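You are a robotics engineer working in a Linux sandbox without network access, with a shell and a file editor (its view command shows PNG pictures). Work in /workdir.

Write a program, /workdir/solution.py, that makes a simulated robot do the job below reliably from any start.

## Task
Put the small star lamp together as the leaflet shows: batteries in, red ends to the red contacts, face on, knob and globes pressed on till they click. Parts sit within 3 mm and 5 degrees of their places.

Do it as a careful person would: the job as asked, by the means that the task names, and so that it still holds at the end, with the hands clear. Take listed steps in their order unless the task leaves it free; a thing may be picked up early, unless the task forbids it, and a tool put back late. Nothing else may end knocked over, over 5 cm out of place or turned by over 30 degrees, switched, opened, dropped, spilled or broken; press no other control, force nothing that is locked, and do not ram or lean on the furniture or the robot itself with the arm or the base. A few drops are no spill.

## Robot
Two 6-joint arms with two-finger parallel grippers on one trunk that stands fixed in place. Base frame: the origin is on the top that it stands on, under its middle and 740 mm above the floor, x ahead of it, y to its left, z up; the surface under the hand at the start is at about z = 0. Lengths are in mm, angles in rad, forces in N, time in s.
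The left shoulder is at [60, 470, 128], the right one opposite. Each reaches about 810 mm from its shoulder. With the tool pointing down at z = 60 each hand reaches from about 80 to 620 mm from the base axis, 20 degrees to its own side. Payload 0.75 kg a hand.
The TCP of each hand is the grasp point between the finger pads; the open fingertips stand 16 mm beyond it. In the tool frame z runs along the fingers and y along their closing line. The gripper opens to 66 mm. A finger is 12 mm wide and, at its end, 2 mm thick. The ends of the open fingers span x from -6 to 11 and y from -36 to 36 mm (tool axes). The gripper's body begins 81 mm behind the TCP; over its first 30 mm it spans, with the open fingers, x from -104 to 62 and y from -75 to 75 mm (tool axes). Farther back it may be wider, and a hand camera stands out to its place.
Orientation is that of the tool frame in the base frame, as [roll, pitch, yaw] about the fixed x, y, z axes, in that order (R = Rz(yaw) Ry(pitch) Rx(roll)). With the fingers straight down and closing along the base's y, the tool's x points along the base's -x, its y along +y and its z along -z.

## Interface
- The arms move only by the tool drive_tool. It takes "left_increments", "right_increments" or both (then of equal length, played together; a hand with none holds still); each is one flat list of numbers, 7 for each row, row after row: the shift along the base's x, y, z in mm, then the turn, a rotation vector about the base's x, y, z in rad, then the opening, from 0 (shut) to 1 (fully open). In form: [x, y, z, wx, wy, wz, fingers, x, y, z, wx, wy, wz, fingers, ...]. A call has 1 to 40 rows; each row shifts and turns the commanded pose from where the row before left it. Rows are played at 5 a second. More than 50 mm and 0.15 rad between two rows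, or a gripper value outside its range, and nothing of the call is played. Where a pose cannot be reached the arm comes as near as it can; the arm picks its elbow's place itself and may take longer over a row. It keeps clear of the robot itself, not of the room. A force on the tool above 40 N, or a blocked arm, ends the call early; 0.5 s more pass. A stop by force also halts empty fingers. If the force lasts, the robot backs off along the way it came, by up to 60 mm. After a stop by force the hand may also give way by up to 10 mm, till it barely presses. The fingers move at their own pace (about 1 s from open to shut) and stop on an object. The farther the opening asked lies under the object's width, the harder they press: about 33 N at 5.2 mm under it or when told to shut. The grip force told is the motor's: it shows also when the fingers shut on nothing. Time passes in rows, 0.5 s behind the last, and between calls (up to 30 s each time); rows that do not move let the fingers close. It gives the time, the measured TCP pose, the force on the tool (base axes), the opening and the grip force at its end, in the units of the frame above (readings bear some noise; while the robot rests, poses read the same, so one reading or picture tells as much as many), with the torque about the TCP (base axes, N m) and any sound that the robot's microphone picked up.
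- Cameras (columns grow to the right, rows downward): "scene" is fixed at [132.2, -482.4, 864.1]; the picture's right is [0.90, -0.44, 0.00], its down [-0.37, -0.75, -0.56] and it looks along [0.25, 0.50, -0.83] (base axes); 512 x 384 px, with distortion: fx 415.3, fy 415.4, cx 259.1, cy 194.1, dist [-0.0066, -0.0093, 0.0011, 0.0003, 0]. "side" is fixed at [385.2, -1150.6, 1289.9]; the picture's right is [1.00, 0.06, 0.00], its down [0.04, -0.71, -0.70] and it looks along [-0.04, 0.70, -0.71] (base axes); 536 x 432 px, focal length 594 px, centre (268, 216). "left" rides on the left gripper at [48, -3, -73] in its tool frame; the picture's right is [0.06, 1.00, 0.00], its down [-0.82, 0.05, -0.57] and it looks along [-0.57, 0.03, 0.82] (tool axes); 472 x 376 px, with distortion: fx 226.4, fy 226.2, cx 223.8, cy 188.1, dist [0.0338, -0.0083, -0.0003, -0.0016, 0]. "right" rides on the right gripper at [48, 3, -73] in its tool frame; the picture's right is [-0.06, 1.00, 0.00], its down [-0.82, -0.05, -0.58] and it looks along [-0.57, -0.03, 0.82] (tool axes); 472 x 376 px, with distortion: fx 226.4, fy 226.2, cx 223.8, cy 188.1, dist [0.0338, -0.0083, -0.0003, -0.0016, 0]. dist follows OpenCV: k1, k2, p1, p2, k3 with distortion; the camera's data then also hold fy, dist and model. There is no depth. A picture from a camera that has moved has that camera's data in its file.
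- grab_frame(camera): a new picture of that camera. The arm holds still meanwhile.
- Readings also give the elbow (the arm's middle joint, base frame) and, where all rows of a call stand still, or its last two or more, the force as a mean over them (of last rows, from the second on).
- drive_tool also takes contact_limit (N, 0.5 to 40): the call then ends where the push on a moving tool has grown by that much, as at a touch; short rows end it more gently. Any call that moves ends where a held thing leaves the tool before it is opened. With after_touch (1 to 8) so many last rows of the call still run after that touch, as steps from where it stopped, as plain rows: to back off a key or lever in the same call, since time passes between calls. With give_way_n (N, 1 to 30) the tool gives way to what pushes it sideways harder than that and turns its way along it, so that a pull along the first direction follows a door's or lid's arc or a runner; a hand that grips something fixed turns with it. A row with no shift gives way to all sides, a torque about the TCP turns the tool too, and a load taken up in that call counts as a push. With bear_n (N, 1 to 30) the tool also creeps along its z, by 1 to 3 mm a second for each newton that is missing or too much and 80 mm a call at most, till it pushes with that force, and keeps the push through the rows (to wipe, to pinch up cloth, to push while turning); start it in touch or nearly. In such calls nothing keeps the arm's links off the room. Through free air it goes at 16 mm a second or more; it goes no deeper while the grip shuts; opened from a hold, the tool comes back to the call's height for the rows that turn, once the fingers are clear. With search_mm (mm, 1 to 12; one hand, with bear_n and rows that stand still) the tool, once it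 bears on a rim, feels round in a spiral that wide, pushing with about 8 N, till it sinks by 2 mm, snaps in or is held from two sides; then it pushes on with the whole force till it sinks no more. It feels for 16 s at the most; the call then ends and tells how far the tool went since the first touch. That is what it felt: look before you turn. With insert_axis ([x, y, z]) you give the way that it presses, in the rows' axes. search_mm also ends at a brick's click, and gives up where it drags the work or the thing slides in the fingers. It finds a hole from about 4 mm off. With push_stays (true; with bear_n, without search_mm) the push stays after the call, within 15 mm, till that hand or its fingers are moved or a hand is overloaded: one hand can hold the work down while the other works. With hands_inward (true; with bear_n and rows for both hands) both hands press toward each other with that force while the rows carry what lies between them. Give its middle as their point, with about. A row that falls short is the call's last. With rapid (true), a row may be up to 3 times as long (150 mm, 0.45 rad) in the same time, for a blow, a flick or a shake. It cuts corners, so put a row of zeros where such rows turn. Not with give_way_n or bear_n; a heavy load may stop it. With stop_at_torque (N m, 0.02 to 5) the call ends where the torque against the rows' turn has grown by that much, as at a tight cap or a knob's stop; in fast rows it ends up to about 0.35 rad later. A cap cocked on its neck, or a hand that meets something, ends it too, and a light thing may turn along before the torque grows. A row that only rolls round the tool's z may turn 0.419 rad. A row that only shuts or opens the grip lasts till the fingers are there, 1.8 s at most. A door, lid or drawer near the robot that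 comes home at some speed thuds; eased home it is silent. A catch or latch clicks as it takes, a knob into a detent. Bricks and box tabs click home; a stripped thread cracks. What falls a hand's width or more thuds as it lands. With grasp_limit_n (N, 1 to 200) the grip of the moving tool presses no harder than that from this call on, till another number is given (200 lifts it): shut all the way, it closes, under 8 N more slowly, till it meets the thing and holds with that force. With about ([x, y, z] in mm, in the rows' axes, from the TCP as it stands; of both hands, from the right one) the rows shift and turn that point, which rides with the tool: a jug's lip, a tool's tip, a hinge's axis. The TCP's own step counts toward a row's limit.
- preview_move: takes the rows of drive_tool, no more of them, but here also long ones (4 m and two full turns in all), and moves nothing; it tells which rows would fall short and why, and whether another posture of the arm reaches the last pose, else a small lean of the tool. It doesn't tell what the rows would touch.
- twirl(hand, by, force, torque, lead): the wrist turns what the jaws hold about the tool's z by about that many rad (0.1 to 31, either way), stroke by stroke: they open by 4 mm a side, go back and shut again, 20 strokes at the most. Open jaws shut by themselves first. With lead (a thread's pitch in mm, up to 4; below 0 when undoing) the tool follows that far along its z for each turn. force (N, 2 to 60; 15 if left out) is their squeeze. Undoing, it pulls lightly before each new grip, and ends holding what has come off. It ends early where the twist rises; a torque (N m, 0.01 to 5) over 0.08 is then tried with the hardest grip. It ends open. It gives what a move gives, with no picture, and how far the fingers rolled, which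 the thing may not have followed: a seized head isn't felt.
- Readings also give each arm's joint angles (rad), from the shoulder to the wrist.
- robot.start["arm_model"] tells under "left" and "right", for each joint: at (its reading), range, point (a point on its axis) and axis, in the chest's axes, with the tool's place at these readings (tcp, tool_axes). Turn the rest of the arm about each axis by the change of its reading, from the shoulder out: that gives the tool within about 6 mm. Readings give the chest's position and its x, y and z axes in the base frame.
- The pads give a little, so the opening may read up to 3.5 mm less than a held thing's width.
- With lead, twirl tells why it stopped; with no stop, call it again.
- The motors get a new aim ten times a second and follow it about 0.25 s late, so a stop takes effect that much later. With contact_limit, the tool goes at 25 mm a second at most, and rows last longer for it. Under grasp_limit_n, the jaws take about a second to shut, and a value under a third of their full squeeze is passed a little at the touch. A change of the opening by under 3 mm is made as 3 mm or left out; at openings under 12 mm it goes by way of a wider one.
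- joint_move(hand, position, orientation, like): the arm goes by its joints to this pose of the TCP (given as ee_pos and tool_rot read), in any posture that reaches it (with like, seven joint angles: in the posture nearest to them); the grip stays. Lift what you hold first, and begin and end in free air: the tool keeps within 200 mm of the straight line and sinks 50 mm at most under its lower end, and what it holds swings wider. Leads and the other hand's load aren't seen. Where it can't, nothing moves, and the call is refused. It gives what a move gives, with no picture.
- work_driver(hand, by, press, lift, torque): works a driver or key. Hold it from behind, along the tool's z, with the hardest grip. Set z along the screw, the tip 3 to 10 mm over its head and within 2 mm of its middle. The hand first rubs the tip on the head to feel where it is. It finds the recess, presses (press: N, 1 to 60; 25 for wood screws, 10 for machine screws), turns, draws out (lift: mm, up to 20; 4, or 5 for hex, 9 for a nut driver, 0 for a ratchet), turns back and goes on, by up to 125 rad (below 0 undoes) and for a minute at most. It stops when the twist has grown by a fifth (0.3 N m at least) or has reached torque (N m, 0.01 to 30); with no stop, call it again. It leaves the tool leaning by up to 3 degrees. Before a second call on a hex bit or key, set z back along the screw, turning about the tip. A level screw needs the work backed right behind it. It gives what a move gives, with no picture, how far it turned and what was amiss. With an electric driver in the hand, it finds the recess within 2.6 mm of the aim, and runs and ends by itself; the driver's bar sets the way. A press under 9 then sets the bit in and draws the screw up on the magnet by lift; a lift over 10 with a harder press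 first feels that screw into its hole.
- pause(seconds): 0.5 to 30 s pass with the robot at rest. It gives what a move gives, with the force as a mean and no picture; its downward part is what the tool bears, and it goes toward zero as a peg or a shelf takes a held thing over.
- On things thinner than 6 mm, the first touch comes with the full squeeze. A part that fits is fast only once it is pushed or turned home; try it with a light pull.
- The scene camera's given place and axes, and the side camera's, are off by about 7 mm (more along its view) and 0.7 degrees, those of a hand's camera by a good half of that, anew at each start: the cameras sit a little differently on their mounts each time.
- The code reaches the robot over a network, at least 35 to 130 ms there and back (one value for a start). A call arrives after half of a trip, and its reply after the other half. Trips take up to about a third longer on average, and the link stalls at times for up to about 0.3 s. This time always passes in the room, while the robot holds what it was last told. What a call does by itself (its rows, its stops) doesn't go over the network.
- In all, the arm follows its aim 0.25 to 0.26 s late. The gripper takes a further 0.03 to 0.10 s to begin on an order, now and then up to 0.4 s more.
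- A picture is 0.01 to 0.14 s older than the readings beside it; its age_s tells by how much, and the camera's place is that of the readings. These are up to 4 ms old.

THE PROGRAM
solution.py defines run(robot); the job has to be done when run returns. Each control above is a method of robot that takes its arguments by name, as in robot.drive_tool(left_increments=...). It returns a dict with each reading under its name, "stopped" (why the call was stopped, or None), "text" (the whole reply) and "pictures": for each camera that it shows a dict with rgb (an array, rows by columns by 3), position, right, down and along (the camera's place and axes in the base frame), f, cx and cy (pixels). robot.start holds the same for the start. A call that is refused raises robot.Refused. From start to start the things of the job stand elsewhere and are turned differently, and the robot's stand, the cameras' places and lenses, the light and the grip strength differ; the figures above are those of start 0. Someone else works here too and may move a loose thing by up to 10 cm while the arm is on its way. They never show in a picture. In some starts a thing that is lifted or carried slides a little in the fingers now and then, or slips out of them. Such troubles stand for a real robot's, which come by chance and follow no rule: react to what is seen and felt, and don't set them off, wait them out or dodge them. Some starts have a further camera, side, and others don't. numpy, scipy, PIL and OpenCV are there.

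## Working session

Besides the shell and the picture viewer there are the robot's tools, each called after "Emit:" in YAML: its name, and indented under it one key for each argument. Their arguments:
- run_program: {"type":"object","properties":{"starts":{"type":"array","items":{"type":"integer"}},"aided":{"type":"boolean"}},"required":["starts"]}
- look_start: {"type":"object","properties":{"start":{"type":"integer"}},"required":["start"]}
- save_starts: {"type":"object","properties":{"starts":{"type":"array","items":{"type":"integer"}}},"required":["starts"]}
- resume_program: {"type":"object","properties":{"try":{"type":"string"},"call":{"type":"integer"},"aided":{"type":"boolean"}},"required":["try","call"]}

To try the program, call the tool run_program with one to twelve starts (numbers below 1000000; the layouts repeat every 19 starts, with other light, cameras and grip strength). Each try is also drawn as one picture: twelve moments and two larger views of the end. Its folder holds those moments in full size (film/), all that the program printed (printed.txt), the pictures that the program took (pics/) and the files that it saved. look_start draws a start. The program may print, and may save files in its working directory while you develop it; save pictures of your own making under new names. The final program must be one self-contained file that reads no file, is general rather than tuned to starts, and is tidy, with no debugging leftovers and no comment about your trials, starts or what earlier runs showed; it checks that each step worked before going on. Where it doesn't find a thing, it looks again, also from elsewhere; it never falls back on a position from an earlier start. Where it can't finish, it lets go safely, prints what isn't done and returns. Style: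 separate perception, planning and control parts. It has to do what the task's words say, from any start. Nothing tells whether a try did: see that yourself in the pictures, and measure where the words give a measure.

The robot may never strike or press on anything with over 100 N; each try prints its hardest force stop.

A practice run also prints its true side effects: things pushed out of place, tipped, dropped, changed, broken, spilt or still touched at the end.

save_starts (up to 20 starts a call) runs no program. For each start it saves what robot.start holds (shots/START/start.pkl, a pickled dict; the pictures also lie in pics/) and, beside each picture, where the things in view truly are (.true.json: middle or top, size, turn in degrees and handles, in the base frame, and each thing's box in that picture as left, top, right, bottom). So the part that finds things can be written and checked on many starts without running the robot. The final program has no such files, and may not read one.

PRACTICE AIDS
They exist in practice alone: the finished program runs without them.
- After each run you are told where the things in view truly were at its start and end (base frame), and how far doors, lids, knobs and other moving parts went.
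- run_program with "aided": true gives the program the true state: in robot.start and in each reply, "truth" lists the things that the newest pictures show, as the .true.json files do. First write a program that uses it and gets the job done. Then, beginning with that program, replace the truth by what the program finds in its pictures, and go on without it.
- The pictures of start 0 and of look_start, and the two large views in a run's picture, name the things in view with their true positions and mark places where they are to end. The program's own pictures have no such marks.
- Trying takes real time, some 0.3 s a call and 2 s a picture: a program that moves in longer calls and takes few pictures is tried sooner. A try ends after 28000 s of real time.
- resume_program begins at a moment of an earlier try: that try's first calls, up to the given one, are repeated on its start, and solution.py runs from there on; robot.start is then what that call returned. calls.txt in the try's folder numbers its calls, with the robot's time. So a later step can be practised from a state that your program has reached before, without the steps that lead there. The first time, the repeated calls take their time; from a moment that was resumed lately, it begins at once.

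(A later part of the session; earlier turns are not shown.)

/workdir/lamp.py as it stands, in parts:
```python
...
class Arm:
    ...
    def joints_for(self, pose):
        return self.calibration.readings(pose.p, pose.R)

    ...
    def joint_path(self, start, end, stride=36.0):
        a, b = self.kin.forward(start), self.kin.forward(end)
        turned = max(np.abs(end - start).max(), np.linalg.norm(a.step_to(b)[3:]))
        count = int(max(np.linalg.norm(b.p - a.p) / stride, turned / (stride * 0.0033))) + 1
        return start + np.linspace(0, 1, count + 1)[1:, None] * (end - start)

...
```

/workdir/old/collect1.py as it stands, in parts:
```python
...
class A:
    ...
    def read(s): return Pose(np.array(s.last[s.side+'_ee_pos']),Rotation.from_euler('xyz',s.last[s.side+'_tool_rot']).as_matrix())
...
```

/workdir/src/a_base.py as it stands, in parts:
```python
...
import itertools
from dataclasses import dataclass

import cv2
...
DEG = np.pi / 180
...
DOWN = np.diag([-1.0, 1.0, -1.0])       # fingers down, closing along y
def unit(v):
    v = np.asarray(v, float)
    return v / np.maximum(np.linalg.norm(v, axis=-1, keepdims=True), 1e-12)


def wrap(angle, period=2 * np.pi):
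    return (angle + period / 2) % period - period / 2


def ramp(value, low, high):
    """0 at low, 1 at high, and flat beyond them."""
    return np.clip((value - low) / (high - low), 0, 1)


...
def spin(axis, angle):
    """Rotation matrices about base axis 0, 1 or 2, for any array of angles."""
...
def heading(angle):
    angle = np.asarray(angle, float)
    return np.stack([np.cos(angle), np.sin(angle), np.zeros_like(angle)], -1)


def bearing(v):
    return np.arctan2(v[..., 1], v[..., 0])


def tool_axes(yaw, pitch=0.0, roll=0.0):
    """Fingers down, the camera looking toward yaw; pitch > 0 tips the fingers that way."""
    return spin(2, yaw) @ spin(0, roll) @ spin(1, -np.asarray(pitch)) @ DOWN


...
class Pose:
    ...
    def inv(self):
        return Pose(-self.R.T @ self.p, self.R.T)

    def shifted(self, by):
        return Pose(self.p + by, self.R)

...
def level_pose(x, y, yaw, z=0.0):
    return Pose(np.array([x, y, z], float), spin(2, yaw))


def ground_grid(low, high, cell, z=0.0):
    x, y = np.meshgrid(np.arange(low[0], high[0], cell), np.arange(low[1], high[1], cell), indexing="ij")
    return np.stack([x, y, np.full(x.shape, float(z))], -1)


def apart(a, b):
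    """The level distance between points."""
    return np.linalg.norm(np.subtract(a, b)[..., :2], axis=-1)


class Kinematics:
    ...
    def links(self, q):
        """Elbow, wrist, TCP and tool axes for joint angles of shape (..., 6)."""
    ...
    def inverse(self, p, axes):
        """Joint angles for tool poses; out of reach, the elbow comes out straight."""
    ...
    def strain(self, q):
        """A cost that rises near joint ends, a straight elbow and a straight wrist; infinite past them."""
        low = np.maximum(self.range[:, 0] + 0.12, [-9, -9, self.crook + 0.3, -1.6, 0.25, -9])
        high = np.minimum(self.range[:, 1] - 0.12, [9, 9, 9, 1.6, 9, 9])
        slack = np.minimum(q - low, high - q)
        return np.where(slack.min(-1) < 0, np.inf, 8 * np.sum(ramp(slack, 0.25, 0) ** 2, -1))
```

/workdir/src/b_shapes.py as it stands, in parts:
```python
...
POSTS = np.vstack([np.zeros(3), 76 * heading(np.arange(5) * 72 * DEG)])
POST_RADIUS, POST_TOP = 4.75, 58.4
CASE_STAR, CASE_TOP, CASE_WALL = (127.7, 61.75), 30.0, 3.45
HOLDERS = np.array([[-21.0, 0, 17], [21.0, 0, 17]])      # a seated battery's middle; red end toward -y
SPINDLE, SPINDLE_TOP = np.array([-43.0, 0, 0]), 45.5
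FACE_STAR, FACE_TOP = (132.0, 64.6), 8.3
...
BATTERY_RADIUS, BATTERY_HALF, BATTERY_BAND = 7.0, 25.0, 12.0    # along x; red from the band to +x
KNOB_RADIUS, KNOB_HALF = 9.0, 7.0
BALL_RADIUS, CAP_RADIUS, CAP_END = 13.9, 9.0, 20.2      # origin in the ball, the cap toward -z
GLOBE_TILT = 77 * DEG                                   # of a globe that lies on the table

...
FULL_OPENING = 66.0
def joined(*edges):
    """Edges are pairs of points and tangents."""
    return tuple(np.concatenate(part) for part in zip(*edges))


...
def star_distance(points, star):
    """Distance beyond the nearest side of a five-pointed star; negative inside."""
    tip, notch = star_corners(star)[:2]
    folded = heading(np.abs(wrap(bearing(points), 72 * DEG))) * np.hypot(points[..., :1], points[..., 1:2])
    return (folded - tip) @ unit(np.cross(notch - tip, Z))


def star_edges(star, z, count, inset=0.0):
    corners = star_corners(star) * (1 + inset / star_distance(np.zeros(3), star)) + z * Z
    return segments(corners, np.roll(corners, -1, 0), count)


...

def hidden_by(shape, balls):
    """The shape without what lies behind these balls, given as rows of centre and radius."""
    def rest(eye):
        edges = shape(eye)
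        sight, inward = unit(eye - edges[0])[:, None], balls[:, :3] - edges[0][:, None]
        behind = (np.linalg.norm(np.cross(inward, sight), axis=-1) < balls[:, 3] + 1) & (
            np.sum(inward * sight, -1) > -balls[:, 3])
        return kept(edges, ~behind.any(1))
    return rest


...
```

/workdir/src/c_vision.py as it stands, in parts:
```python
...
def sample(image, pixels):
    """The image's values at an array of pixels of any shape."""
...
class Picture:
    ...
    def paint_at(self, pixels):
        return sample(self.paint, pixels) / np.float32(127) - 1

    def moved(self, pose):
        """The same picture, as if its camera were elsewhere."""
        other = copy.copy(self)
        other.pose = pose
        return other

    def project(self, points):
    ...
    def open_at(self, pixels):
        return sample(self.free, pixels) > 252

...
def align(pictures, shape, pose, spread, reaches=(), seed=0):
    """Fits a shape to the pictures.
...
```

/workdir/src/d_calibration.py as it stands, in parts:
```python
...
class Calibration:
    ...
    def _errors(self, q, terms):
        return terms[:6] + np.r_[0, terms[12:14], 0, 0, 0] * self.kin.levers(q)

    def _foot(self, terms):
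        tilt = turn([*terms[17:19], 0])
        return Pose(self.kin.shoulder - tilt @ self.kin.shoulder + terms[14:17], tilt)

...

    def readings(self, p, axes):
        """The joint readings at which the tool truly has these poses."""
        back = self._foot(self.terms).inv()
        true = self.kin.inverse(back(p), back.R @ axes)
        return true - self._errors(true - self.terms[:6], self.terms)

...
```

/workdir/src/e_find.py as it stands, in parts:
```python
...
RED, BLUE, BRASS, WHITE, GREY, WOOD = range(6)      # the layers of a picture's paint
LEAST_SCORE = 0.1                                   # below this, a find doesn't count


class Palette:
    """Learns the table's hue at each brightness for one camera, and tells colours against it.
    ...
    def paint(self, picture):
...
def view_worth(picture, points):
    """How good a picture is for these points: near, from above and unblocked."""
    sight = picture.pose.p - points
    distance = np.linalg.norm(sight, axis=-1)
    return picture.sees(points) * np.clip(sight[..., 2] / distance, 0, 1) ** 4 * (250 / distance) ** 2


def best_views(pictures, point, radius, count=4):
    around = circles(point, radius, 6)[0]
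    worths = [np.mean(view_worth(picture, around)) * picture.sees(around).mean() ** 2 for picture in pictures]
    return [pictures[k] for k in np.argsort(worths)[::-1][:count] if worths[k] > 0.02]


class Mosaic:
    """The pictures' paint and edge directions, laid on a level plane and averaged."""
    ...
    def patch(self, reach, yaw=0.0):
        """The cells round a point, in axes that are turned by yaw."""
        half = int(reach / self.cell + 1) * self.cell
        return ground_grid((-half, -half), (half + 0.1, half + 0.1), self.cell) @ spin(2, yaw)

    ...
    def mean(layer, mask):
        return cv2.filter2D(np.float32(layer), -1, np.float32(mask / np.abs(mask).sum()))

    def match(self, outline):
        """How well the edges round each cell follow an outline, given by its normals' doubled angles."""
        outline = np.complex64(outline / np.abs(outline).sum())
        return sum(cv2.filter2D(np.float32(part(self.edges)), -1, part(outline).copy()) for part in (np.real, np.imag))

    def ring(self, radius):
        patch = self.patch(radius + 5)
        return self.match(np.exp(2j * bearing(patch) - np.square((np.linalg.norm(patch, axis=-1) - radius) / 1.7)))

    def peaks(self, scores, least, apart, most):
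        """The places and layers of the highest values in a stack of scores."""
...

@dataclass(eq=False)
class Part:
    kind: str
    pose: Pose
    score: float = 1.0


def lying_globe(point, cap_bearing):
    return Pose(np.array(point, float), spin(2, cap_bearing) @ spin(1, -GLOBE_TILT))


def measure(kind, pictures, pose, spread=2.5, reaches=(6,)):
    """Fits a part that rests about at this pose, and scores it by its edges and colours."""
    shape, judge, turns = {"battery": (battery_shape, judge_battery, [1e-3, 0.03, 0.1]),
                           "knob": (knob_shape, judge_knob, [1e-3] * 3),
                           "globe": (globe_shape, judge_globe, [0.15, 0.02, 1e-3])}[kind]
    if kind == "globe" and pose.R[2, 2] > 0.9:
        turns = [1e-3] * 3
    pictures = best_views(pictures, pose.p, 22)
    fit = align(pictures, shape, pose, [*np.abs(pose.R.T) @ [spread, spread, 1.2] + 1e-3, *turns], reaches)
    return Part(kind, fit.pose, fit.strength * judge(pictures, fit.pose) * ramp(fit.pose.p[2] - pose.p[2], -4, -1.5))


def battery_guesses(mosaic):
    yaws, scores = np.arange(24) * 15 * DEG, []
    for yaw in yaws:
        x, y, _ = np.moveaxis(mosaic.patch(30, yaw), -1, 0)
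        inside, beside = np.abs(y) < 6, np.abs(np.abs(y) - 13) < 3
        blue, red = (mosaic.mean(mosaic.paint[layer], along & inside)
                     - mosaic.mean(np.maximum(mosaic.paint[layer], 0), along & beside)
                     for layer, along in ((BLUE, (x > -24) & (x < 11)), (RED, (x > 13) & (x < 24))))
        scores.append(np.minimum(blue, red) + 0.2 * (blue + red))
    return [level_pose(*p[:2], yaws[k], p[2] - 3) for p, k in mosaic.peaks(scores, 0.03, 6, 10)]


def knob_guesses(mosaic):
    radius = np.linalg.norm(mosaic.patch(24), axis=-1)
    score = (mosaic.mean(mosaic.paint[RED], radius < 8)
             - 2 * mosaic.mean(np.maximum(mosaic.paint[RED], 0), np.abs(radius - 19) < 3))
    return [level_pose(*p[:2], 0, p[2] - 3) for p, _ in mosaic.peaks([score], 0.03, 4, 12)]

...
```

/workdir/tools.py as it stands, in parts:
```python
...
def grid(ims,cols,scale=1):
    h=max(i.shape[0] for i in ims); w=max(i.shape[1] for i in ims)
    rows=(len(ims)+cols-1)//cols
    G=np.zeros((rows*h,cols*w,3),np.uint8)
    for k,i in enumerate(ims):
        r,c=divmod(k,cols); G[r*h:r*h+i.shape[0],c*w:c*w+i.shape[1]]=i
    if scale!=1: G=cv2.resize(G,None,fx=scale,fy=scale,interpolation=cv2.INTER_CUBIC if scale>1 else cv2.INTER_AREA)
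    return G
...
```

View /workdir/v/a.png

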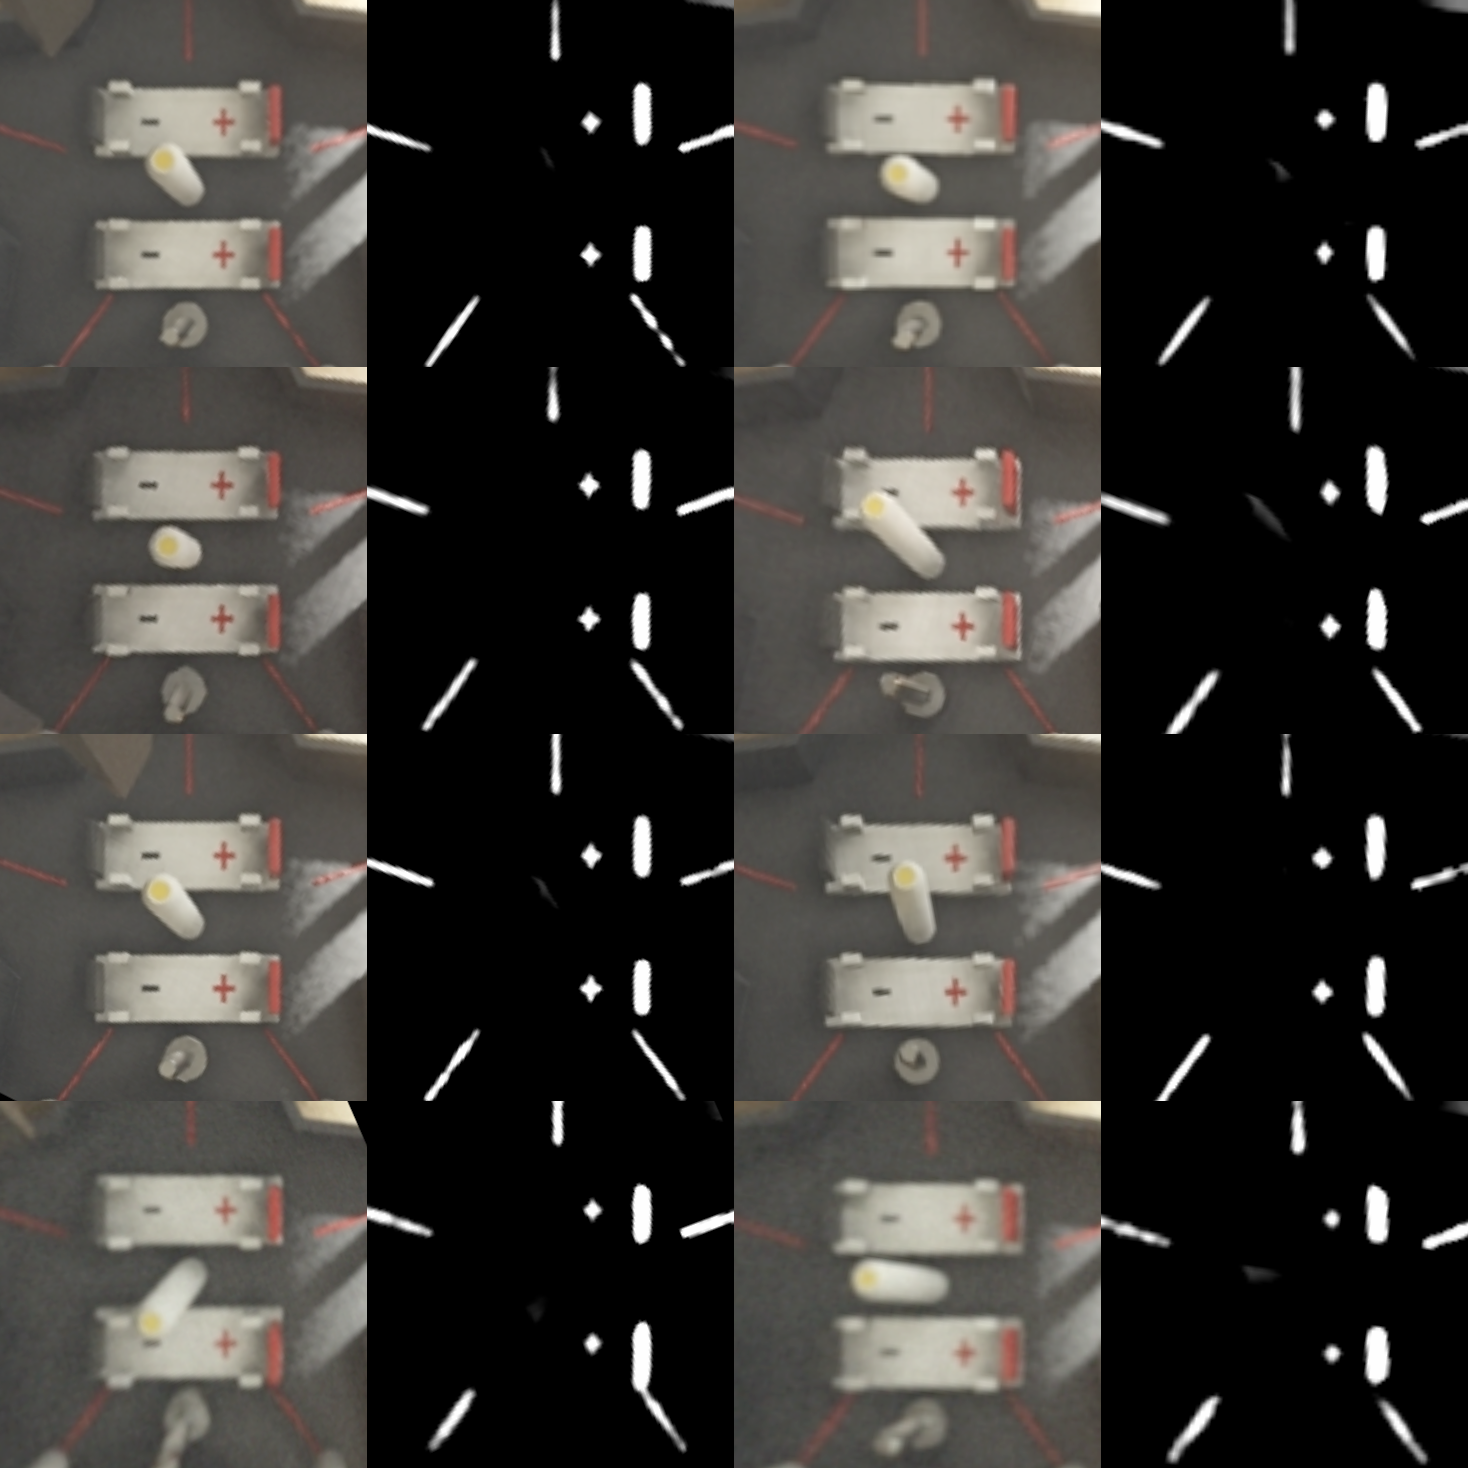

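```bash
cd /workdir && python3 - <<'E'
s=open('src/e_find.py').read()
s=s[:s.index('@dataclass(eq=False)\nclass Part')]
s+='''@dataclass(eq=False)
class Part:
    kind: str
    pose: Pose
    score: float = 1.0

    @property
    def lying(self):
        return self.kind == "globe" and self.pose.R[2, 2] < 0.8

    @property
    def floor(self):
        """The height of what it rests on."""
        return self.pose.p[2] - (BALL_RADIUS if self.lying else KINDS[self.kind].rest)


def lying_globe(point, cap_bearing):
    return Pose(np.array(point, float), spin(2, cap_bearing) @ spin(1, -GLOBE_TILT))


def own_spread(pose, shifts, turns):
    """A spread for align, from one along the base's axes and one about the thing's own."""
    return np.r_[np.sqrt(np.square(pose.R.T) @ np.square(shifts)), turns] + 1e-3


def measure(part, pictures, spread=2.5, reaches=(6,)):
    """Fits a part that rests about there, and scores it by its edges and colours."""
    kind, pose = part.kind, part.pose
    turns = {"battery": [0, 0.03, 0.1], "face": [0.01, 0.01, 0.04]}.get(kind, [0.15, 0.02, 0] if part.lying else [0] * 3)
    pictures = best_views(pictures, pose.p, 22)
    fit = align(pictures, KINDS[kind].shape, pose, own_spread(pose, [spread, spread, 1.2], turns), reaches)
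    judge = {"battery": judge_battery, "knob": judge_knob, "globe": judge_globe}.get(kind)
    likeness = judge(pictures, fit.pose) if judge else ramp(fit.share, 0.4, 0.6)
    return Part(kind, fit.pose, fit.strength * likeness * ramp(fit.pose.p[2] - pose.p[2], -4, -1.5))


def battery_guesses(pictures, low, high, floor):
    mosaic = Mosaic(pictures, low, high, floor + BATTERY_RADIUS + 3)
    yaws, scores = np.arange(24) * 15 * DEG, []
    for yaw in yaws:
        x, y, _ = np.moveaxis(mosaic.patch(30, yaw), -1, 0)
        inside, beside = np.abs(y) < 6, np.abs(np.abs(y) - 13) < 3
        blue, red = (mosaic.mean(mosaic.paint[layer], along & inside)
                     - mosaic.mean(np.maximum(mosaic.paint[layer], 0), along & beside)
                     for layer, along in ((BLUE, (x > -24) & (x < 11)), (RED, (x > 13) & (x < 24))))
        scores.append(np.minimum(blue, red) + 0.2 * (blue + red))
    return [level_pose(*p[:2], yaws[k], floor + BATTERY_RADIUS) for p, k in mosaic.peaks(scores, 0.03, 6, 10)]


def knob_guesses(pictures, low, high, floor):
    mosaic = Mosaic(pictures, low, high, floor + KNOB_HALF + 3)
    radius = np.linalg.norm(mosaic.patch(24), axis=-1)
    score = (mosaic.mean(mosaic.paint[RED], radius < 8)
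             - 2 * mosaic.mean(np.maximum(mosaic.paint[RED], 0), np.abs(radius - 19) < 3))
    return [level_pose(*p[:2], 0, floor + KNOB_HALF) for p, _ in mosaic.peaks([score], 0.03, 4, 12)]


def globe_guesses(pictures, low, high, floor):
    mosaic = Mosaic(pictures, low, high, floor + BALL_RADIUS)
    ball = mosaic.ring(BALL_RADIUS + 0.4) + 0.3 * (mosaic.mean(
        mosaic.paint[WHITE], np.linalg.norm(mosaic.patch(12), axis=-1) < 11) - 1)
    yaws, caps = np.arange(24) * 15 * DEG, []
    for yaw in yaws:
        x, y, _ = np.abs(np.moveaxis(mosaic.patch(24, yaw) - 16 * X, -1, 0))
        outline = np.exp(2j * yaw) * (1.0 * ((np.abs(x - 5) < 1.2) & (y < 7)) - ((x < 4) & (np.abs(y - 9) < 1.2)))
        caps.append(mosaic.mean(mosaic.paint[BRASS], (x < 4) & (y < 8)) + 0.7 * mosaic.match(outline))
    return ([lying_globe(p, yaws[k]) for p, k in mosaic.peaks(ball + 0.4 * np.array(caps), 0.1, 6, 30)]
            + [level_pose(*p[:2], 0, floor + CAP_END) for p, _ in mosaic.peaks([ball], 0.15, 6, 16)])


def star_guesses(mosaic, star):
    yaws, scores = np.arange(-36, 36, 3) * DEG, []
    for yaw in yaws:
        beyond = star_distance(mosaic.patch(150, yaw), star)
        slope = np.gradient(beyond)
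        outline = np.exp(2j * np.arctan2(slope[1], slope[0]) - np.square(beyond / 4))
        bands = 1.0 * ((beyond < 0) & (beyond > -20)) - ((beyond > 4) & (beyond < 22))
        scores.append(mosaic.mean(mosaic.paint[GREY], bands) + mosaic.match(outline))
    return [level_pose(*p[:2], yaws[k]) for p, k in mosaic.peaks(scores, 0.3, 100, 3)]


def find_star(name, pictures, centre, radius, rough=False):
    """The fit of the open case, the loose face or the closed lamp, or None.

    With rough, the thing or the camera may be off by some degrees.
    """
    star, top, shape, mark, lift = {"case": (CASE_STAR, CASE_TOP - 5, case_shape, holder_shape, 0),
                                    "face": (FACE_STAR, FACE_TOP, face_shape, ring_shape, 0),
                                    "lamp": (FACE_STAR, FACE_TOP, lamp_shape, ring_shape, CASE_TOP)}[name]
    spread, reaches, seeds = (ROUGH_SPREAD, (14, 8, 4), 4) if rough else ([5, 5, 1, 0.003, 0.003, 0.05], (8, 4), 1)
    for guess in star_guesses(Mosaic(pictures, centre - radius - 150, centre + radius + 150, top + lift, 3), star):
        views = best_views(pictures, guess.p, 100, 3)
        fit = max((align(views, shape, guess, spread, reaches, seed) for seed in range(seeds)), key=lambda f: f.share)
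        if fit.share > 0.47 and fit.count > 120:
            pose = max((fit.pose @ level_pose(0, 0, k * 72 * DEG) for k in range(5)),
                       key=lambda p: align(views, mark, p.shifted(lift * Z), [0.3] * 3 + [1e-3] * 3).strength)
            return align(views, shape, pose, spread)
    return None


def find_parts(kind, pictures, centre, radius, floor=0.0):
    """The parts of a kind that rest at this height round a point, best first."""
    if kind == "face":
        fit = find_star(kind, pictures, centre, radius)
        return [Part(kind, fit.pose, fit.strength)] if fit else []
    guesses = {"battery": battery_guesses, "knob": knob_guesses, "globe": globe_guesses}[kind]
    low, high = np.maximum(centre - radius - 30, WORKSPACE[0]), np.minimum(centre + radius + 30, WORKSPACE[1])
    found = [measure(Part(kind, pose), pictures) for pose in guesses(pictures, low, high, floor)
             if apart(pose.p, centre) < radius]
    parts = []
    for part in sorted(found, key=lambda part: -part.score):
        if part.score > LEAST_SCORE and not any(overlap(part, other) for other in parts):
            parts.append(part)
    return parts


def overlap(one, other):
    """Whether two finds take up the same room, so that only one of them can be true."""
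    a, b = (part.pose(KINDS[part.kind].balls[:, :3]) for part in (one, other))
    reach = KINDS[one.kind].balls[:, 3:] + KINDS[other.kind].balls[:, 3]
    return bool((np.linalg.norm(a[:, None] - b, axis=-1) < 0.7 * reach).any())


def red_contact(pictures, case, holder):
    """The direction, in the case's frame, from a battery holder's middle to its red contact."""
    def redness(way):
        plate = case([holder + [x, 26.5 * way, z] for x in (-4, 0, 4) for z in (0, 3, 6)])
        return sum(picture.paint_at(picture.project(plate))[:, RED].mean() for picture in views)

    views = best_views(pictures, case.p, 40, 8)
    return max((-1, 1), key=redness) * Y
'''
s=s.replace("LEAST_SCORE = 0.1                                   # below this, a find doesn't count\n","""LEAST_SCORE = 0.1                                   # below this, a find doesn't count
ROUGH_SPREAD = np.array([15, 15, 15, 0.08, 0.08, 0.08])
WORKSPACE = np.array([[-70.0, -620, 0], [700, 620, 0]])
""")
open('src/e_find.py','w').write(s)

s=open('src/b_shapes.py').read()
s+='''

@dataclass(frozen=True)
class Kind:
    shape: object
    balls: np.ndarray       # rows of centre and radius that fill its bulk
    rest: float             # its origin's height when it stands on something
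    axis: np.ndarray        # it looks the same when turned about this, if it is round
    mouth: np.ndarray       # the point that has to meet its seat
    entry: float            # how far over its seat it first touches it


def balls(centres, radius):
    return np.array([[*centre, radius] for centre in np.atleast_2d(centres)])


KINDS = {
    "battery": Kind(battery_shape, balls(np.outer((-20, -10, 0, 10, 20), X), 7.5), BATTERY_RADIUS, X, 0 * Z, 6.5),
    "face": Kind(face_shape, balls(POSTS + 10 * Z, 12.5), 0.0, Z, 0 * Z, POST_TOP - CASE_TOP),
    "knob": Kind(knob_shape, balls(0 * Z, 10.5), KNOB_HALF, Z, -KNOB_HALF * Z, 7.2),
    "globe": Kind(globe_shape, np.vstack([balls(0 * Z, 14), balls(-14 * Z, 10)]), CAP_END, Z, -CAP_END * Z, 7.4),
}
'''
s=s.replace("# a seated battery's middle; red end toward -y","# a seated battery's middle; it lies along y")
s=s.replace("GLOBE_TILT = 77 * DEG ","KNOB_SEAT, GLOBE_SEAT = 45.3, 71.2                      # heights of their origins on the lamp\nGLOBE_TILT = 77 * DEG ")
s=s.replace("def hidden_by(shape, balls):","def hidden_by(shape, spheres):").replace("behind these balls, given","behind these spheres, given").replace("balls[:, :3] - edges","spheres[:, :3] - edges").replace("< balls[:, 3] + 1","< spheres[:, 3] + 1").replace("> -balls[:, 3])","> -spheres[:, 3])")
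open('src/b_shapes.py','w').write(s)
E
cat > src/f_scene.py <<'E'


# ======================================================================
# Perception: what is known of the scene
# ======================================================================

class Room:
    """Where other things may stand: all space, less that through which the table has been seen."""

    LOW, CELL, SIZE = np.array([-140.0, -650.0, 5.0]), 10, (90, 131, 29)

    def __init__(self):
        self.cells = np.float32(self.LOW + self.CELL * np.moveaxis(np.indices(self.SIZE), 0, -1))
        self.seen, self.clear = np.zeros((2, *self.SIZE), np.float32)
        self.glaring = np.zeros(self.SIZE[:2], np.float32)
        self.field = None

    def carve(self, picture):
        steep = picture.pose.p[2] - self.cells[..., 2] > 20 + 0.7 * apart(self.cells, picture.pose.p)
        pixels = picture.project(self.cells[steep])
        shown = picture.open_at(pixels)
        self.seen[steep] += shown
        self.clear[steep] += shown & (sample(cv2.erode(picture.paint[..., WOOD], np.ones((3, 3))), pixels) > 200)
        ground = picture.project(self.cells[:, :, 0])
        self.glaring += steep[:, :, 0] * picture.open_at(ground) * sample(picture.glare, ground)

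    def build(self, centre, known):
        """Makes the distance field. Things are taken to be low near the work and tall behind it.

        known marks the columns that hold a thing with a model of its own.
        """
        x, z = self.cells[..., 0], self.cells[..., 2]
        tallest = np.select([x < -40, x > centre[0] + 200, apart(self.cells, centre) < 330], [0, 270, 120], 200)
        solid = (z < tallest) & (self.clear < np.maximum(1, 0.15 * self.seen)) & ~known[..., None]
        solid[..., 9::-1] = np.logical_or.accumulate(solid[..., 9::-1], -1)
        for k in range(10, self.SIZE[2]):
            solid[..., k] &= ndimage.binary_dilation(solid[..., k - 1]) if k % 2 else solid[..., k - 1]
        outside, inside = ndimage.distance_transform_edt(~solid), ndimage.distance_transform_edt(solid)
        self.field = np.float32(self.CELL * np.where(solid, 0.5 - inside, outside - 0.5))

    def _read(self, grid, points):
        index = np.moveaxis((points - self.LOW)[..., :grid.ndim] / self.CELL, -1, 0)
        return ndimage.map_coordinates(grid, index, order=1, mode="nearest")

    def distance(self, points):
        return self._read(self.field, points) + np.maximum(points[..., 2] - self.cells[0, 0, -1, 2], 0)

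    def glare(self, points):
        return self._read(ndimage.uniform_filter(self.glaring / (self.seen[..., 0] + 0.1), 5), points)


@dataclass(eq=False)
class Seat:
    kind: str
    pose: Pose          # of the part when it is home, in the case's frame
    filled: bool = False


def lamp_seats(pictures, case):
    return ([Seat("battery", Pose(holder, spin(2, bearing(red_contact(pictures, case, holder))))) for holder in HOLDERS]
            + [Seat("face", level_pose(0, 0, 0, CASE_TOP)), Seat("knob", Pose(SPINDLE + KNOB_SEAT * Z, np.eye(3)))]
            + [Seat("globe", Pose(post + GLOBE_SEAT * Z, np.eye(3))) for post in POSTS])


def rod_distance(points, rods):
    """Distance to round-topped upright rods, given as rows of their top's centre and their radius."""
    x, y, z = np.moveaxis(np.float32(points), -1, 0)
    nearest = np.full(x.shape, 1e3, np.float32)
    for a, b, top, radius in np.float32(rods):
        np.minimum(nearest, np.sqrt((x - a) ** 2 + (y - b) ** 2 + np.maximum(z - top, 0) ** 2) - radius, nearest)
    return nearest


def slab_distance(beyond, above):
    """Distance to an upright body, from that beyond its outline and that above its top."""
    return np.hypot(np.maximum(beyond, 0), np.maximum(above, 0)) + np.minimum(np.maximum(beyond, above), 0)


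class Scene:
    """The case with its seats, the loose parts, the robot's own body and the room round them."""

    TRUNK = np.array([[0, 0, 45, 56], [0, 0, 110, 42], [0, 0, 2000, 24]])

    def __init__(self, shoulders):
        self.case, self.seats, self.parts, self.room = level_pose(300, 0, 0), [], [], Room()
        self.body = np.vstack([self.TRUNK, *[[[x, y, 140, 92], [x, y, -20, 112]] for x, y, _ in shoulders]])
        self.rebuild()

    @property
    def closed(self):
        return any(seat.filled for seat in self.seats if seat.kind == "face")

    def open_seats(self, kind):
        return [seat for seat in self.seats if seat.kind == kind and not seat.filled]

    def loose(self, kind):
        return [part for part in self.parts if part.kind == kind]

    def seated(self):
        return [Part(seat.kind, self.case @ seat.pose) for seat in self.seats if seat.filled]

    def shape(self):
        """The edges of the lamp as far as it is built."""
        globes = [seat.pose.p for seat in self.seats if seat.filled and seat.kind == "globe"]
        shape = lamp_shape if self.closed else case_shape
        return hidden_by(shape, balls(globes, BALL_RADIUS)) if globes else shape

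    def note(self, found, replaced):
        """Puts new finds in place of older ones, leaving out those that a surer find rules out."""
        self.parts = [part for part in self.parts if part not in replaced]
        for part in sorted(found, key=lambda part: -part.score):
            rivals = [other for other in self.parts + self.seated() if overlap(part, other)]
            if all(other.score < part.score for other in rivals):
                self.parts = [other for other in self.parts if other not in rivals] + [part]

    def rebuild(self):
        ground = self.room.cells[:, :, 0]
        known = (rod_distance(ground, self.body) < 25) | (self.part_distance(ground * [1, 1, 0]) < 14)
        known |= apart(ground, self.case.p) < 115
        self.room.build(self.case.p, known)

    def part_distance(self, points, without=None):
        """Distance to the lamp and to the loose parts."""
        parts = [part for part in self.parts if part is not without] + self.seated()
        rods = np.vstack([balls(self.case(POSTS + 54 * Z), 5.5), balls(self.case(SPINDLE + 43 * Z), 4)] + [
            np.c_[part.pose(KINDS[part.kind].balls[:, :3]), KINDS[part.kind].balls[:, 3]] for part in parts])
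        flat = points.reshape(-1, 3)
        near = ((rods[:, :2] > flat[:, :2].min(0) - 90) & (rods[:, :2] < flat[:, :2].max(0) + 90)).all(1)
        nearest = rod_distance(points, rods[near])
        plates = [(self.case, CASE_STAR, CASE_TOP)] + [(p.pose, FACE_STAR, FACE_TOP) for p in parts if p.kind == "face"]
        for pose, star, top in plates:
            close = (apart(points, pose.p) < star[0] + 70) & (points[..., 2] < pose.p[2] + top + 70)
            local = pose.inv()(points[close])
            beyond = star_distance(local, star)
            if star is CASE_STAR:
                beyond = np.abs(beyond + CASE_WALL / 2) - CASE_WALL / 2
            nearest[close] = np.minimum(nearest[close], slab_distance(beyond, local[:, 2] - top))
        return nearest

    def fixed_distance(self, points):
        """Distance to the robot's body and to the things that are none of the job's."""
        return np.minimum(rod_distance(points, self.body), self.room.distance(points))
E
cat > src/g_plan.py <<'E'


# ======================================================================
# Planning: grips, places, routes and views
# ======================================================================

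FINGERTIP = np.array([3.5, 0, 16.4])        # midway between the fingertips, in the tool frame
FAR, NEAR, LIFT, ARRIVAL = 95, 42, 45, 55   # how far off a hand looks, lifts a part and arrives with it
TOO_TIGHT = 25                              # a pose that costs more than this isn't used
YAWS = np.arange(24) * 15 * DEG


def grip_pose(point, axes, depth):
    """The tool's pose with this point between the pads, depth behind the fingertips."""
    return Pose(point - axes @ (FINGERTIP - depth * Z), axes)


def hand_points(opening):
    """Points on a hand, in the tool frame, and the room that each wants round it."""
    fingers = [[x, side * (opening / 2 + thick), FINGERTIP[2] - back] for back in (0, 7, 15, 26, 40, 60)
               for x in np.linspace(-1.5 - 0.36 * back, 9 + 0.2 * back, 2 + (back > 20))
               for thick in (1, 2.5 + 0.4 * back)[back == 0:] for side in (-1, 1)]
    outline = ((-104, 40), (-70, 55), (-35, 75), (0, 75), (35, 75), (62, 45))
    body = [[x, y * half, z] for x, half in outline for y in (-1, -0.5, 0, 0.5, 1) for z in (-81, -130)
            if z == -81 or abs(y) == 1]
    camera = [[x, y, -68] for x in (36, 62) for y in (-20, 20)]
    points = np.array(fingers + body + camera)
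    return points, 2 + 0.13 * np.minimum(FINGERTIP[2] - points[:, 2], 100)


def load_points(kind, held):
    """The same for the underside of a held part."""
    own = star_edges(FACE_STAR, 0, 4)[0] if kind == "face" else np.vstack(
        [KINDS[kind].balls[:, :3] + 0.9 * KINDS[kind].balls[:, 3:] * way for way in (X, -X, Y, -Y, Z, -Z)])
    return held(own), np.full(len(own), 2.0)


def squeeze(distances, margins):
    """0 with twice the wanted room, 10 with 0.6 of it, and rising on from there."""
    return 10 * np.square(np.maximum(2 - (distances / margins).min(-1), 0) / 1.4)


def lean(axes):
    """How far a tool is from pointing straight down."""
    return np.arccos(np.clip(-axes[..., 2, 2], -1, 1))


@dataclass(eq=False)
class Grip:
    tool: Pose
    held: Pose          # the part in the tool frame
    opening: float      # of the fingers on their way in and out
    width: float        # that they should read when shut on it
    seats: bool         # whether the part can be put into its seat like this
    arm: object = None
    cost: float = 0.0


@dataclass(eq=False)
class Move:
    part: Part
    grip: Grip
    goal: Pose          # of the part
    seat: Seat          # None where the part is only set down
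    cost: float


def ways_to_grip(part):
    def grip(axes, depth, opening, width, seats, point=pose.p, twin=pose.R):
        tool = grip_pose(point, axes, depth)
        return Grip(tool, tool.inv() @ Pose(pose.p, twin), opening, width, seats, cost=2 * (lean(axes) / 0.6) ** 2)

    pose = part.pose
E
cat > src/g_plan.py <<'E'


# ======================================================================
# Planning: grips, places, routes and views
# ======================================================================

FINGERTIP = np.array([3.5, 0, 16.4])        # midway between the fingertips, in the tool frame
FAR, NEAR, LIFT, ARRIVAL = 95, 42, 45, 55   # how far off a hand looks, lifts a part and arrives with it
TOO_TIGHT = 25                              # a pose that costs more than this isn't used
EXTRA_MOVE = 6                              # the cost of having to set a part down and take it again
YAWS = np.arange(24) * 15 * DEG


def grip_pose(point, axes, depth):
    """The tool's pose with this point between the pads, depth behind the fingertips."""
    return Pose(point - axes @ (FINGERTIP - depth * Z), axes)


def stacked(poses):
    return np.array([pose.p for pose in poses]), np.array([pose.R for pose in poses])


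def hand_points(opening):
    """Points on a hand, in the tool frame, and the room that each wants round it."""
    fingers = [[x, side * (opening / 2 + thick), FINGERTIP[2] - back] for back in (0, 7, 15, 26, 40, 60)
               for x in np.linspace(-1.5 - 0.36 * back, 9 + 0.2 * back, 2 + (back > 20))
               for thick in (1, 2.5 + 0.4 * back)[back == 0:] for side in (-1, 1)]
    outline = ((-104, 40), (-70, 55), (-35, 75), (0, 75), (35, 75), (62, 45))
    body = [[x, y * half, z] for x, half in outline for y in (-1, -0.5, 0, 0.5, 1) for z in (-81, -130)
            if z == -81 or abs(y) == 1]
    camera = [[x, y, -68] for x in (36, 62) for y in (-20, 20)]
    points = np.array(fingers + body + camera)
    return points, 2 + 0.13 * np.minimum(FINGERTIP[2] - points[:, 2], 100)


def load_points(kind, held):
    """The same for a held part."""
    own = star_edges(FACE_STAR, 0, 4)[0] if kind == "face" else np.vstack(
        [KINDS[kind].balls[:, :3] + 0.9 * KINDS[kind].balls[:, 3:] * way for way in (X, -X, Y, -Y, Z, -Z)])
    return held(own), np.full(len(own), 2.0)


def squeeze(distances, margins):
    """0 with twice the wanted room, 10 with 0.6 of it, and rising on from there."""
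    return 10 * np.square(np.maximum(2 - (distances / margins).min(-1), 0) / 1.4)


def lean(axes):
    """How far a tool is from pointing straight down."""
    return np.arccos(np.clip(-axes[..., 2, 2], -1, 1))


@dataclass(eq=False)
class Grip:
    tool: Pose
    held: Pose          # the part in the tool frame
    opening: float      # of the fingers on their way in and out
    width: float        # that they should read when shut on it
    seats: bool         # whether the part can be put into its seat like this
    cost: float
    arm: object = None


@dataclass(eq=False)
class Move:
    part: Part
    grip: Grip
    goal: Pose          # of the part
    seat: Seat          # None where the part is only set down
    cost: float


def ways_to_grip(part):
    def grip(axes, depth, opening, width, seats, point=part.pose.p, own_axes=part.pose.R):
        tool = grip_pose(point, axes, depth)
        return Grip(tool, tool.inv() @ Pose(pose.p, own_axes), opening, width, seats, 1.5 * (lean(axes) / 0.6) ** 2)

    def leaning(yaws, pitches, rolls=(0,)):
        return [tool_axes(yaw, pitch * DEG, roll * DEG) for yaw in yaws for pitch in pitches for roll in rolls]

    pose = part.pose
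    if part.kind == "battery":
        level = spin(2, pose.yaw) @ spin(1, -np.arcsin(pose.R[2, 0]))
        rolled = [level @ spin(0, roll * DEG) for roll in (-36, -24, -12, 0, 12, 24, 36)]
        return ([grip(own @ axes, 1, 66, 48.8, True, own_axes=own)
                 for own in rolled for axes in leaning((-np.pi / 2, np.pi / 2), (0,))]
                + [grip(own @ axes, 2, 30, 13, False, own_axes=own)
                   for own in rolled[1:-1] for axes in leaning((0, np.pi), (-30, -15, 0, 15, 30))])
    if part.kind == "face":
        return [grip(pose.R @ axes, 4.5, 40, 22.4, True, pose(15 * Z)) for axes in leaning(YAWS, (-10, 0, 10))]
    if part.lying:
        yaws = bearing(pose.R[:, 2]) + np.array([-14, 0, 14, 166, 180, 194]) * DEG
        return [grip(axes, 6, 44, 25.8, False) for axes in leaning(yaws, (-35, -28, -14, 0, 14, 28, 42, 49), (-16, 0, 16))
                if abs(axes[:, 1] @ pose.R[:, 2]) < 0.3]
    depth, opening, width = (3, 36, 16.8) if part.kind == "knob" else (6, 44, 25.8)
    return [grip(axes, depth, opening, width, lean(axes) < 0.15) for axes in leaning(YAWS, (-30, -18, -8, 0, 8, 18, 30))]


class Planner:
    """Chooses among poses by their cost: strain on the joints, nearness to things, earlier failures."""

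    def __init__(self, scene, arms):
        self.scene, self.arms = scene, arms
        self.shunned = []       # tool poses that didn't work, with what that adds to their cost

    def crowding(self, arm, q, p, axes, opening, part=None, held=None, spare=0.0):
        """The cost of a hand's nearness to things, but for the part that it goes for or holds."""
        points, margins = hand_points(opening)
        if held:
            points, margins = joined((points, margins), load_points(part.kind, held))
        points, margins = p[:, None] + points @ np.swapaxes(axes, -1, -2), margins + spare
        elbow, wrist = arm.kin.links(q)[:2]
        forearm = wrist[:, None] + (elbow - wrist)[:, None] * np.array([0, 0.3])[:, None]
        return (squeeze(points[..., 2], margins) + squeeze(self.scene.part_distance(points, part), margins)
                + squeeze(self.scene.fixed_distance(points), margins + 2)
                + squeeze(self.scene.fixed_distance(forearm) - 30, 12))

    def pose_cost(self, arm, p, axes, opening, backs=(0,), lifts=(), part=None):
        """The cost of tool poses, with those drawn back and lifted from them."""
        places = [p - back * axes[..., 2] for back in backs] + [p + lift * Z for lift in lifts]
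        joints = [arm.calibration.readings(place, axes) for place in places]
        cost = np.max([arm.kin.strain(q) for q in joints], 0) + 0.1 * np.abs(joints[0][:, 5])
        for pose, penalty in self.shunned:
            cost += penalty * ((np.linalg.norm(p - pose.p, axis=1) < 15) & (np.sum(axes * pose.R, (1, 2)) > 2.87))
        crowding = np.zeros(len(p))
        for place, q in zip(places, joints):
            fit = cost + crowding < TOO_TIGHT
            if fit.any():
                crowding[fit] = np.maximum(crowding[fit], self.crowding(arm, q[fit], place[fit], axes[fit], opening, part))
        return np.where(cost + crowding < TOO_TIGHT, cost + crowding, np.inf)

    def grips(self, part, original=None):
        """The ways that either arm can take a part, best first; original is where it is noted as lying."""
        ways, found = ways_to_grip(part), []
        for arm, opening in itertools.product(self.arms, {way.opening for way in ways}):
            some = [way for way in ways if way.opening == opening]
            costs = self.pose_cost(arm, *stacked([way.tool for way in some]), opening, (0, 22, 55, FAR), (LIFT,),
                                   original or part)
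            found += [replace(way, arm=arm, cost=way.cost + cost) for way, cost in zip(some, costs) if cost < np.inf]
        return sorted(found, key=lambda grip: grip.cost)

    def _place_cost(self, part, grip, goals, backs, lifts):
        p, axes = stacked(goals)
        back = grip.held.inv()
        p, axes = p + axes @ back.p, axes @ back.R
        return self.pose_cost(grip.arm, p, axes, grip.opening, backs, lifts, part) + 1.5 * (lean(axes) / 0.6) ** 2

    def seat_move(self, part, grips):
        """The best move that takes a part straight to an open seat, or None."""
        yaws = YAWS if part.kind in ("knob", "globe") else [0.0]
        options = [(seat, self.scene.case @ seat.pose @ level_pose(0, 0, yaw))
                   for seat in self.scene.open_seats(part.kind) for yaw in yaws]
        best, tried = None, []
        for grip in (grip for grip in grips if grip.seats):
            key = grip.arm, tuple(np.round(grip.held.R[:, 2] if len(yaws) > 1 else grip.held.R.ravel(), 1))
            if key not in tried and (best is None or grip.cost < best.cost):
                tried.append(key)
                lift = max(ARRIVAL, KINDS[part.kind].entry + 30)
                costs = grip.cost + self._place_cost(part, grip, [goal for _, goal in options], (0,), (lift,))
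                if costs.min() < (best.cost if best else np.inf):
                    seat, goal = options[costs.argmin()]
                    best = Move(part, grip, goal, seat, costs.min())
        return best

    def _reach(self, arm, points):
        """The strain of coming straight down on these points."""
        axes = tool_axes(bearing(points - arm.kin.shoulder))
        return np.maximum(*[arm.kin.strain(arm.calibration.readings(points + z * Z, axes)) for z in (15, 70)])

    def spots(self, part, arm, count=10):
        """Bare, roomy, shaded spots where this arm can leave a part for an arm that reaches its seat."""
        scene = self.scene
        points = ground_grid(WORKSPACE[0] + 110, WORKSPACE[1] - 100, 30, 8).reshape(-1, 3)
        room = np.minimum(scene.fixed_distance(points), scene.part_distance(points * [1, 1, 0], part))
        room = np.minimum(room, apart(points, scene.case.p) - 100) - {"battery": 15, "face": 105}.get(part.kind, 0)
        seats = scene.case([seat.pose.p for seat in scene.open_seats(part.kind)])
        onward = np.min([self._reach(other, points) + self._reach(other, seats).min() for other in self.arms], 0)
        cost = (np.minimum(onward, 20) + np.minimum(self._reach(arm, points), 3) + 2 * scene.room.glare(points)
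                + 4 * ramp(room, 85, 30) ** 2 + (apart(points, part.pose.p) + apart(points, scene.case.p)) / 250)
        cost[(room < 30) | (apart(points, arm.kin.shoulder) > 660)] = np.inf
        chosen = []
        while len(chosen) < count and cost.min() < np.inf:
            chosen.append((points[cost.argmin()] * [1, 1, 0], cost.min()))
            cost += 1.5 * (apart(points, chosen[-1][0]) < 50) + np.where(apart(points, chosen[-1][0]) < 1, np.inf, 0)
        return chosen

    @staticmethod
    def _stand_cost(grip):
        """What it costs the hand, low over a bare table, to stand a globe up with this grip."""
        tool = level_pose(0, 0, 0, CAP_END) @ grip.held.inv()
        points, margins = hand_points(grip.opening)
        return squeeze(tool(points)[:, 2], margins) + 1.5 * (lean(tool.R) / 0.6) ** 2

    def set_down_moves(self, part, grips, upright=True):
        """For each of these grips, the best moves to a few spots on the table."""
        spots, moves = {arm: self.spots(part, arm) for arm in {grip.arm for grip in grips}}, []
        for grip in (grip for grip in grips if spots[grip.arm]):
            goals = [[level_pose(*spot[:2], yaw, KINDS[part.kind].rest) if upright else
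                      lying_globe(spot + BALL_RADIUS * Z, yaw) for yaw in YAWS] for spot, _ in spots[grip.arm]]
            costs = self._place_cost(part, grip, sum(goals, []), (0, NEAR), (LIFT,)).reshape(len(goals), -1)
            costs += grip.cost + np.array([cost for _, cost in spots[grip.arm]])[:, None]
            for _ in range(3):
                i, k = np.unravel_index(costs.argmin(), costs.shape)
                if costs[i, k] < np.inf:
                    moves.append(Move(part, grip, goals[i][k], None, costs[i, k]))
                costs[i] += 1
                costs[:, np.abs(wrap(YAWS - YAWS[k])) < 1] += 1.5
        return sorted(moves, key=lambda move: move.cost)

    def _onward_cost(self, part, original):
        """The cost of what is left to do with a part that has been set down like this."""
        grips = self.grips(part, original)
        if part.lying:
            return EXTRA_MOVE + 8 + min([grip.cost + self._stand_cost(grip) for grip in grips] + [2 * TOO_TIGHT])
        move = self.seat_move(original, grips)
        return move.cost if move else 2 * TOO_TIGHT + apart(part.pose.p, self.scene.case.p) / 20

    def next_move(self, part):
        """The best next move for a part: to its seat, or to where it can be taken better. None if none."""
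        grips = self.grips(part)
        best = self.seat_move(part, grips)
        if best and best.cost < EXTRA_MOVE + 3:
            return best
        rounds = [(grips[:3], not part.lying)]
        if part.lying:
            standing = sorted(grips, key=lambda grip: grip.cost + self._stand_cost(grip))
            rounds.insert(0, ([grip for grip in standing[:4] if self._stand_cost(grip) < TOO_TIGHT], True))
        for some, upright in rounds:
            for move in self.set_down_moves(part, some, upright)[:5]:
                if best is None or move.cost + EXTRA_MOVE < best.cost:
                    move.cost += EXTRA_MOVE + self._onward_cost(Part(part.kind, move.goal), part)
                    best = move if best is None or move.cost < best.cost else best
            if best and best.cost < 30:
                break
        return best

    def easiest(self, parts):
        """These parts in the order in which to try them."""
        def effort(part):
            costs = [grip.cost + (self._stand_cost(grip) if part.lying else 0) for grip in self.grips(part)]
            return min(costs + [TOO_TIGHT]) + 60 * ramp(part.score, 0.3, LEAST_SCORE)
        return sorted(parts, key=effort) if len(parts) > 1 else parts

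    def route(self, arm, target, part=None, held=None):
        """Joint positions that lead the hand, with what it holds, clear of things to the target."""
        def raised(pose, heights):
            joints = [arm.joints_for(pose.shifted(height * Z)) for height in heights]
            return [[]] + [[q] for q in joints if arm.kin.strain(q) < np.inf]

        def crowding(q):
            return self.crowding(arm, q, *arm.calibration.tools(q), arm.width, part, held, spare=9)

        start, end, here = arm.q, arm.joints_for(target), arm.pose
        hub = arm.kin.inverse(arm.kin.shoulder * [1, 1, 0] + 340 * heading((start[0] + end[0]) / 2) + 240 * Z, DOWN)
        hub[5] = (start[5] + end[5]) / 2
        routes = [[start, *up, *via, *over, end] for up in raised(here, (45, 100))
                  for via in ([], [hub]) for over in raised(target, (45, 100))]
        paths = [np.vstack([arm.joint_path(a, b, 25) for a, b in zip(route, route[1:])]) for route in routes]
        given, best = crowding(np.array([start, end])).max(), (np.inf, None)
        for length, k in sorted((0.05 * len(path) + 0.3 * len(routes[k]), k) for k, path in enumerate(paths)):
            if length < best[0]:
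                best = min(best, (length + max(crowding(paths[k]).max() - given, 0), k))
        return routes[best[1]][1:] if best[0] < 2 * TOO_TIGHT else None

    def _free_poses(self, arm, poses):
        costs = self.pose_cost(arm, *stacked(poses), FULL_OPENING)
        return [pose for pose, cost in zip(poses, costs) if cost < 8]

    @staticmethod
    def _tour(arm, poses):
        """The poses in an order with short ways between them."""
        left, tour, q = list(poses), [], arm.q
        while left:
            tour.append(left.pop(np.argmin([np.abs((arm.joints_for(pose) - q) * [3, 3, 2, 1, 1, 1]).max() for pose in left])))
            q = arm.joints_for(tour[-1])
        return tour

    def views_of(self, arm, point, count, distances=(200, 270)):
        """Poses that look at one point from postures as unlike as can be."""
        seat = arm.calibration.seat()
        poses = self._free_poses(arm, [
            Pose(point - axes @ (seat.p + distance * unit([-0.25, 0, 0.97])), axes) for distance in distances
            for axes in (tool_axes(yaw, pitch * DEG, roll * DEG)
                         for yaw in YAWS[::2] for pitch in (-35, -15, 5, 25) for roll in (-25, 0, 25))])
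        if not poses:
            return []
        joints = arm.calibration.readings(*stacked(poses)) * [2, 2, 1, 2, 2, 0.6]
        chosen = [np.argmin([lean(pose.R) + 0.1 * abs(q[5]) for pose, q in zip(poses, joints)])]
        while len(chosen) < min(count, len(poses)):
            chosen.append(np.linalg.norm(joints[:, None] - joints[chosen], axis=2).min(1).argmax())
        return self._tour(arm, [poses[k] for k in chosen])

    def survey_views(self, centre, radius, pictures, variant=0):
        """For each arm, poses whose pictures, added to these, show the table round a point several times."""
        def worth(picture):
            return np.minimum(view_worth(picture, ground), 0.3)

        ground = ground_grid(*WORKSPACE, 30).reshape(-1, 3)
        ground = ground[(apart(ground, centre) < radius) & (rod_distance(ground, self.scene.body) > 0)]
        stations = ground_grid(WORKSPACE[0] + 130 + 23 * variant % 70, WORKSPACE[1] - 100, 70, 220).reshape(-1, 3)
        options = [(arm, pose) for arm in self.arms for pose in self._free_poses(arm, [
            Pose(station, tool_axes(yaw + variant, pitch * DEG)) for station in stations
            if apart(station, centre) < radius + 180 and apart(station, arm.kin.shoulder) < 620
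            for yaw in YAWS[::3] for pitch in (-12, 15)] or [arm.parked])]
        gains = np.array([worth(arm.last_picture.moved(pose @ arm.calibration.seat())) for arm, pose in options])
        wanted, chosen = np.maximum(0.8 - sum(map(worth, pictures), np.zeros(len(ground))), 0), []
        while options and len(chosen) < 16:
            totals = np.minimum(gains, wanted) @ wanted
            if totals.max() < min(1.2, 0.02 * len(ground)):
                break
            arm, pose = options[totals.argmax()]
            chosen.append((arm, pose))
            wanted = np.maximum(wanted - gains[totals.argmax()], 0)
            gains[[apart(pose.p, other.p) < 50 for _, other in options]] *= 0.3
        return {arm: self._tour(arm, [pose for owner, pose in chosen if owner is arm]) for arm in self.arms}
E
python3 - <<'E'
s=open('/workdir/src/a_base.py').read()
s=s.replace("from dataclasses import dataclass\n","from dataclasses import dataclass, replace\n")
open('/workdir/src/a_base.py','w').write(s)
s=open('/workdir/src/d_calibration.py').read()
s=s.replace('''        return terms[:6] + np.r_[0''','''        return terms[:6] + np.r_[0''')
s=s.replace('''    def readings(self, p, axes):''','''    def tools(self, q):
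        """The same as places and axes, for many rows of readings."""
        foot, (p, axes) = self._foot(self.terms), self.kin.links(q + self._errors(q, self.terms))[2:]
        return foot(p), foot.R @ axes

    def readings(self, p, axes):''')
open('/workdir/src/d_calibration.py','w').write(s)
E
```

```text
(no output)
```

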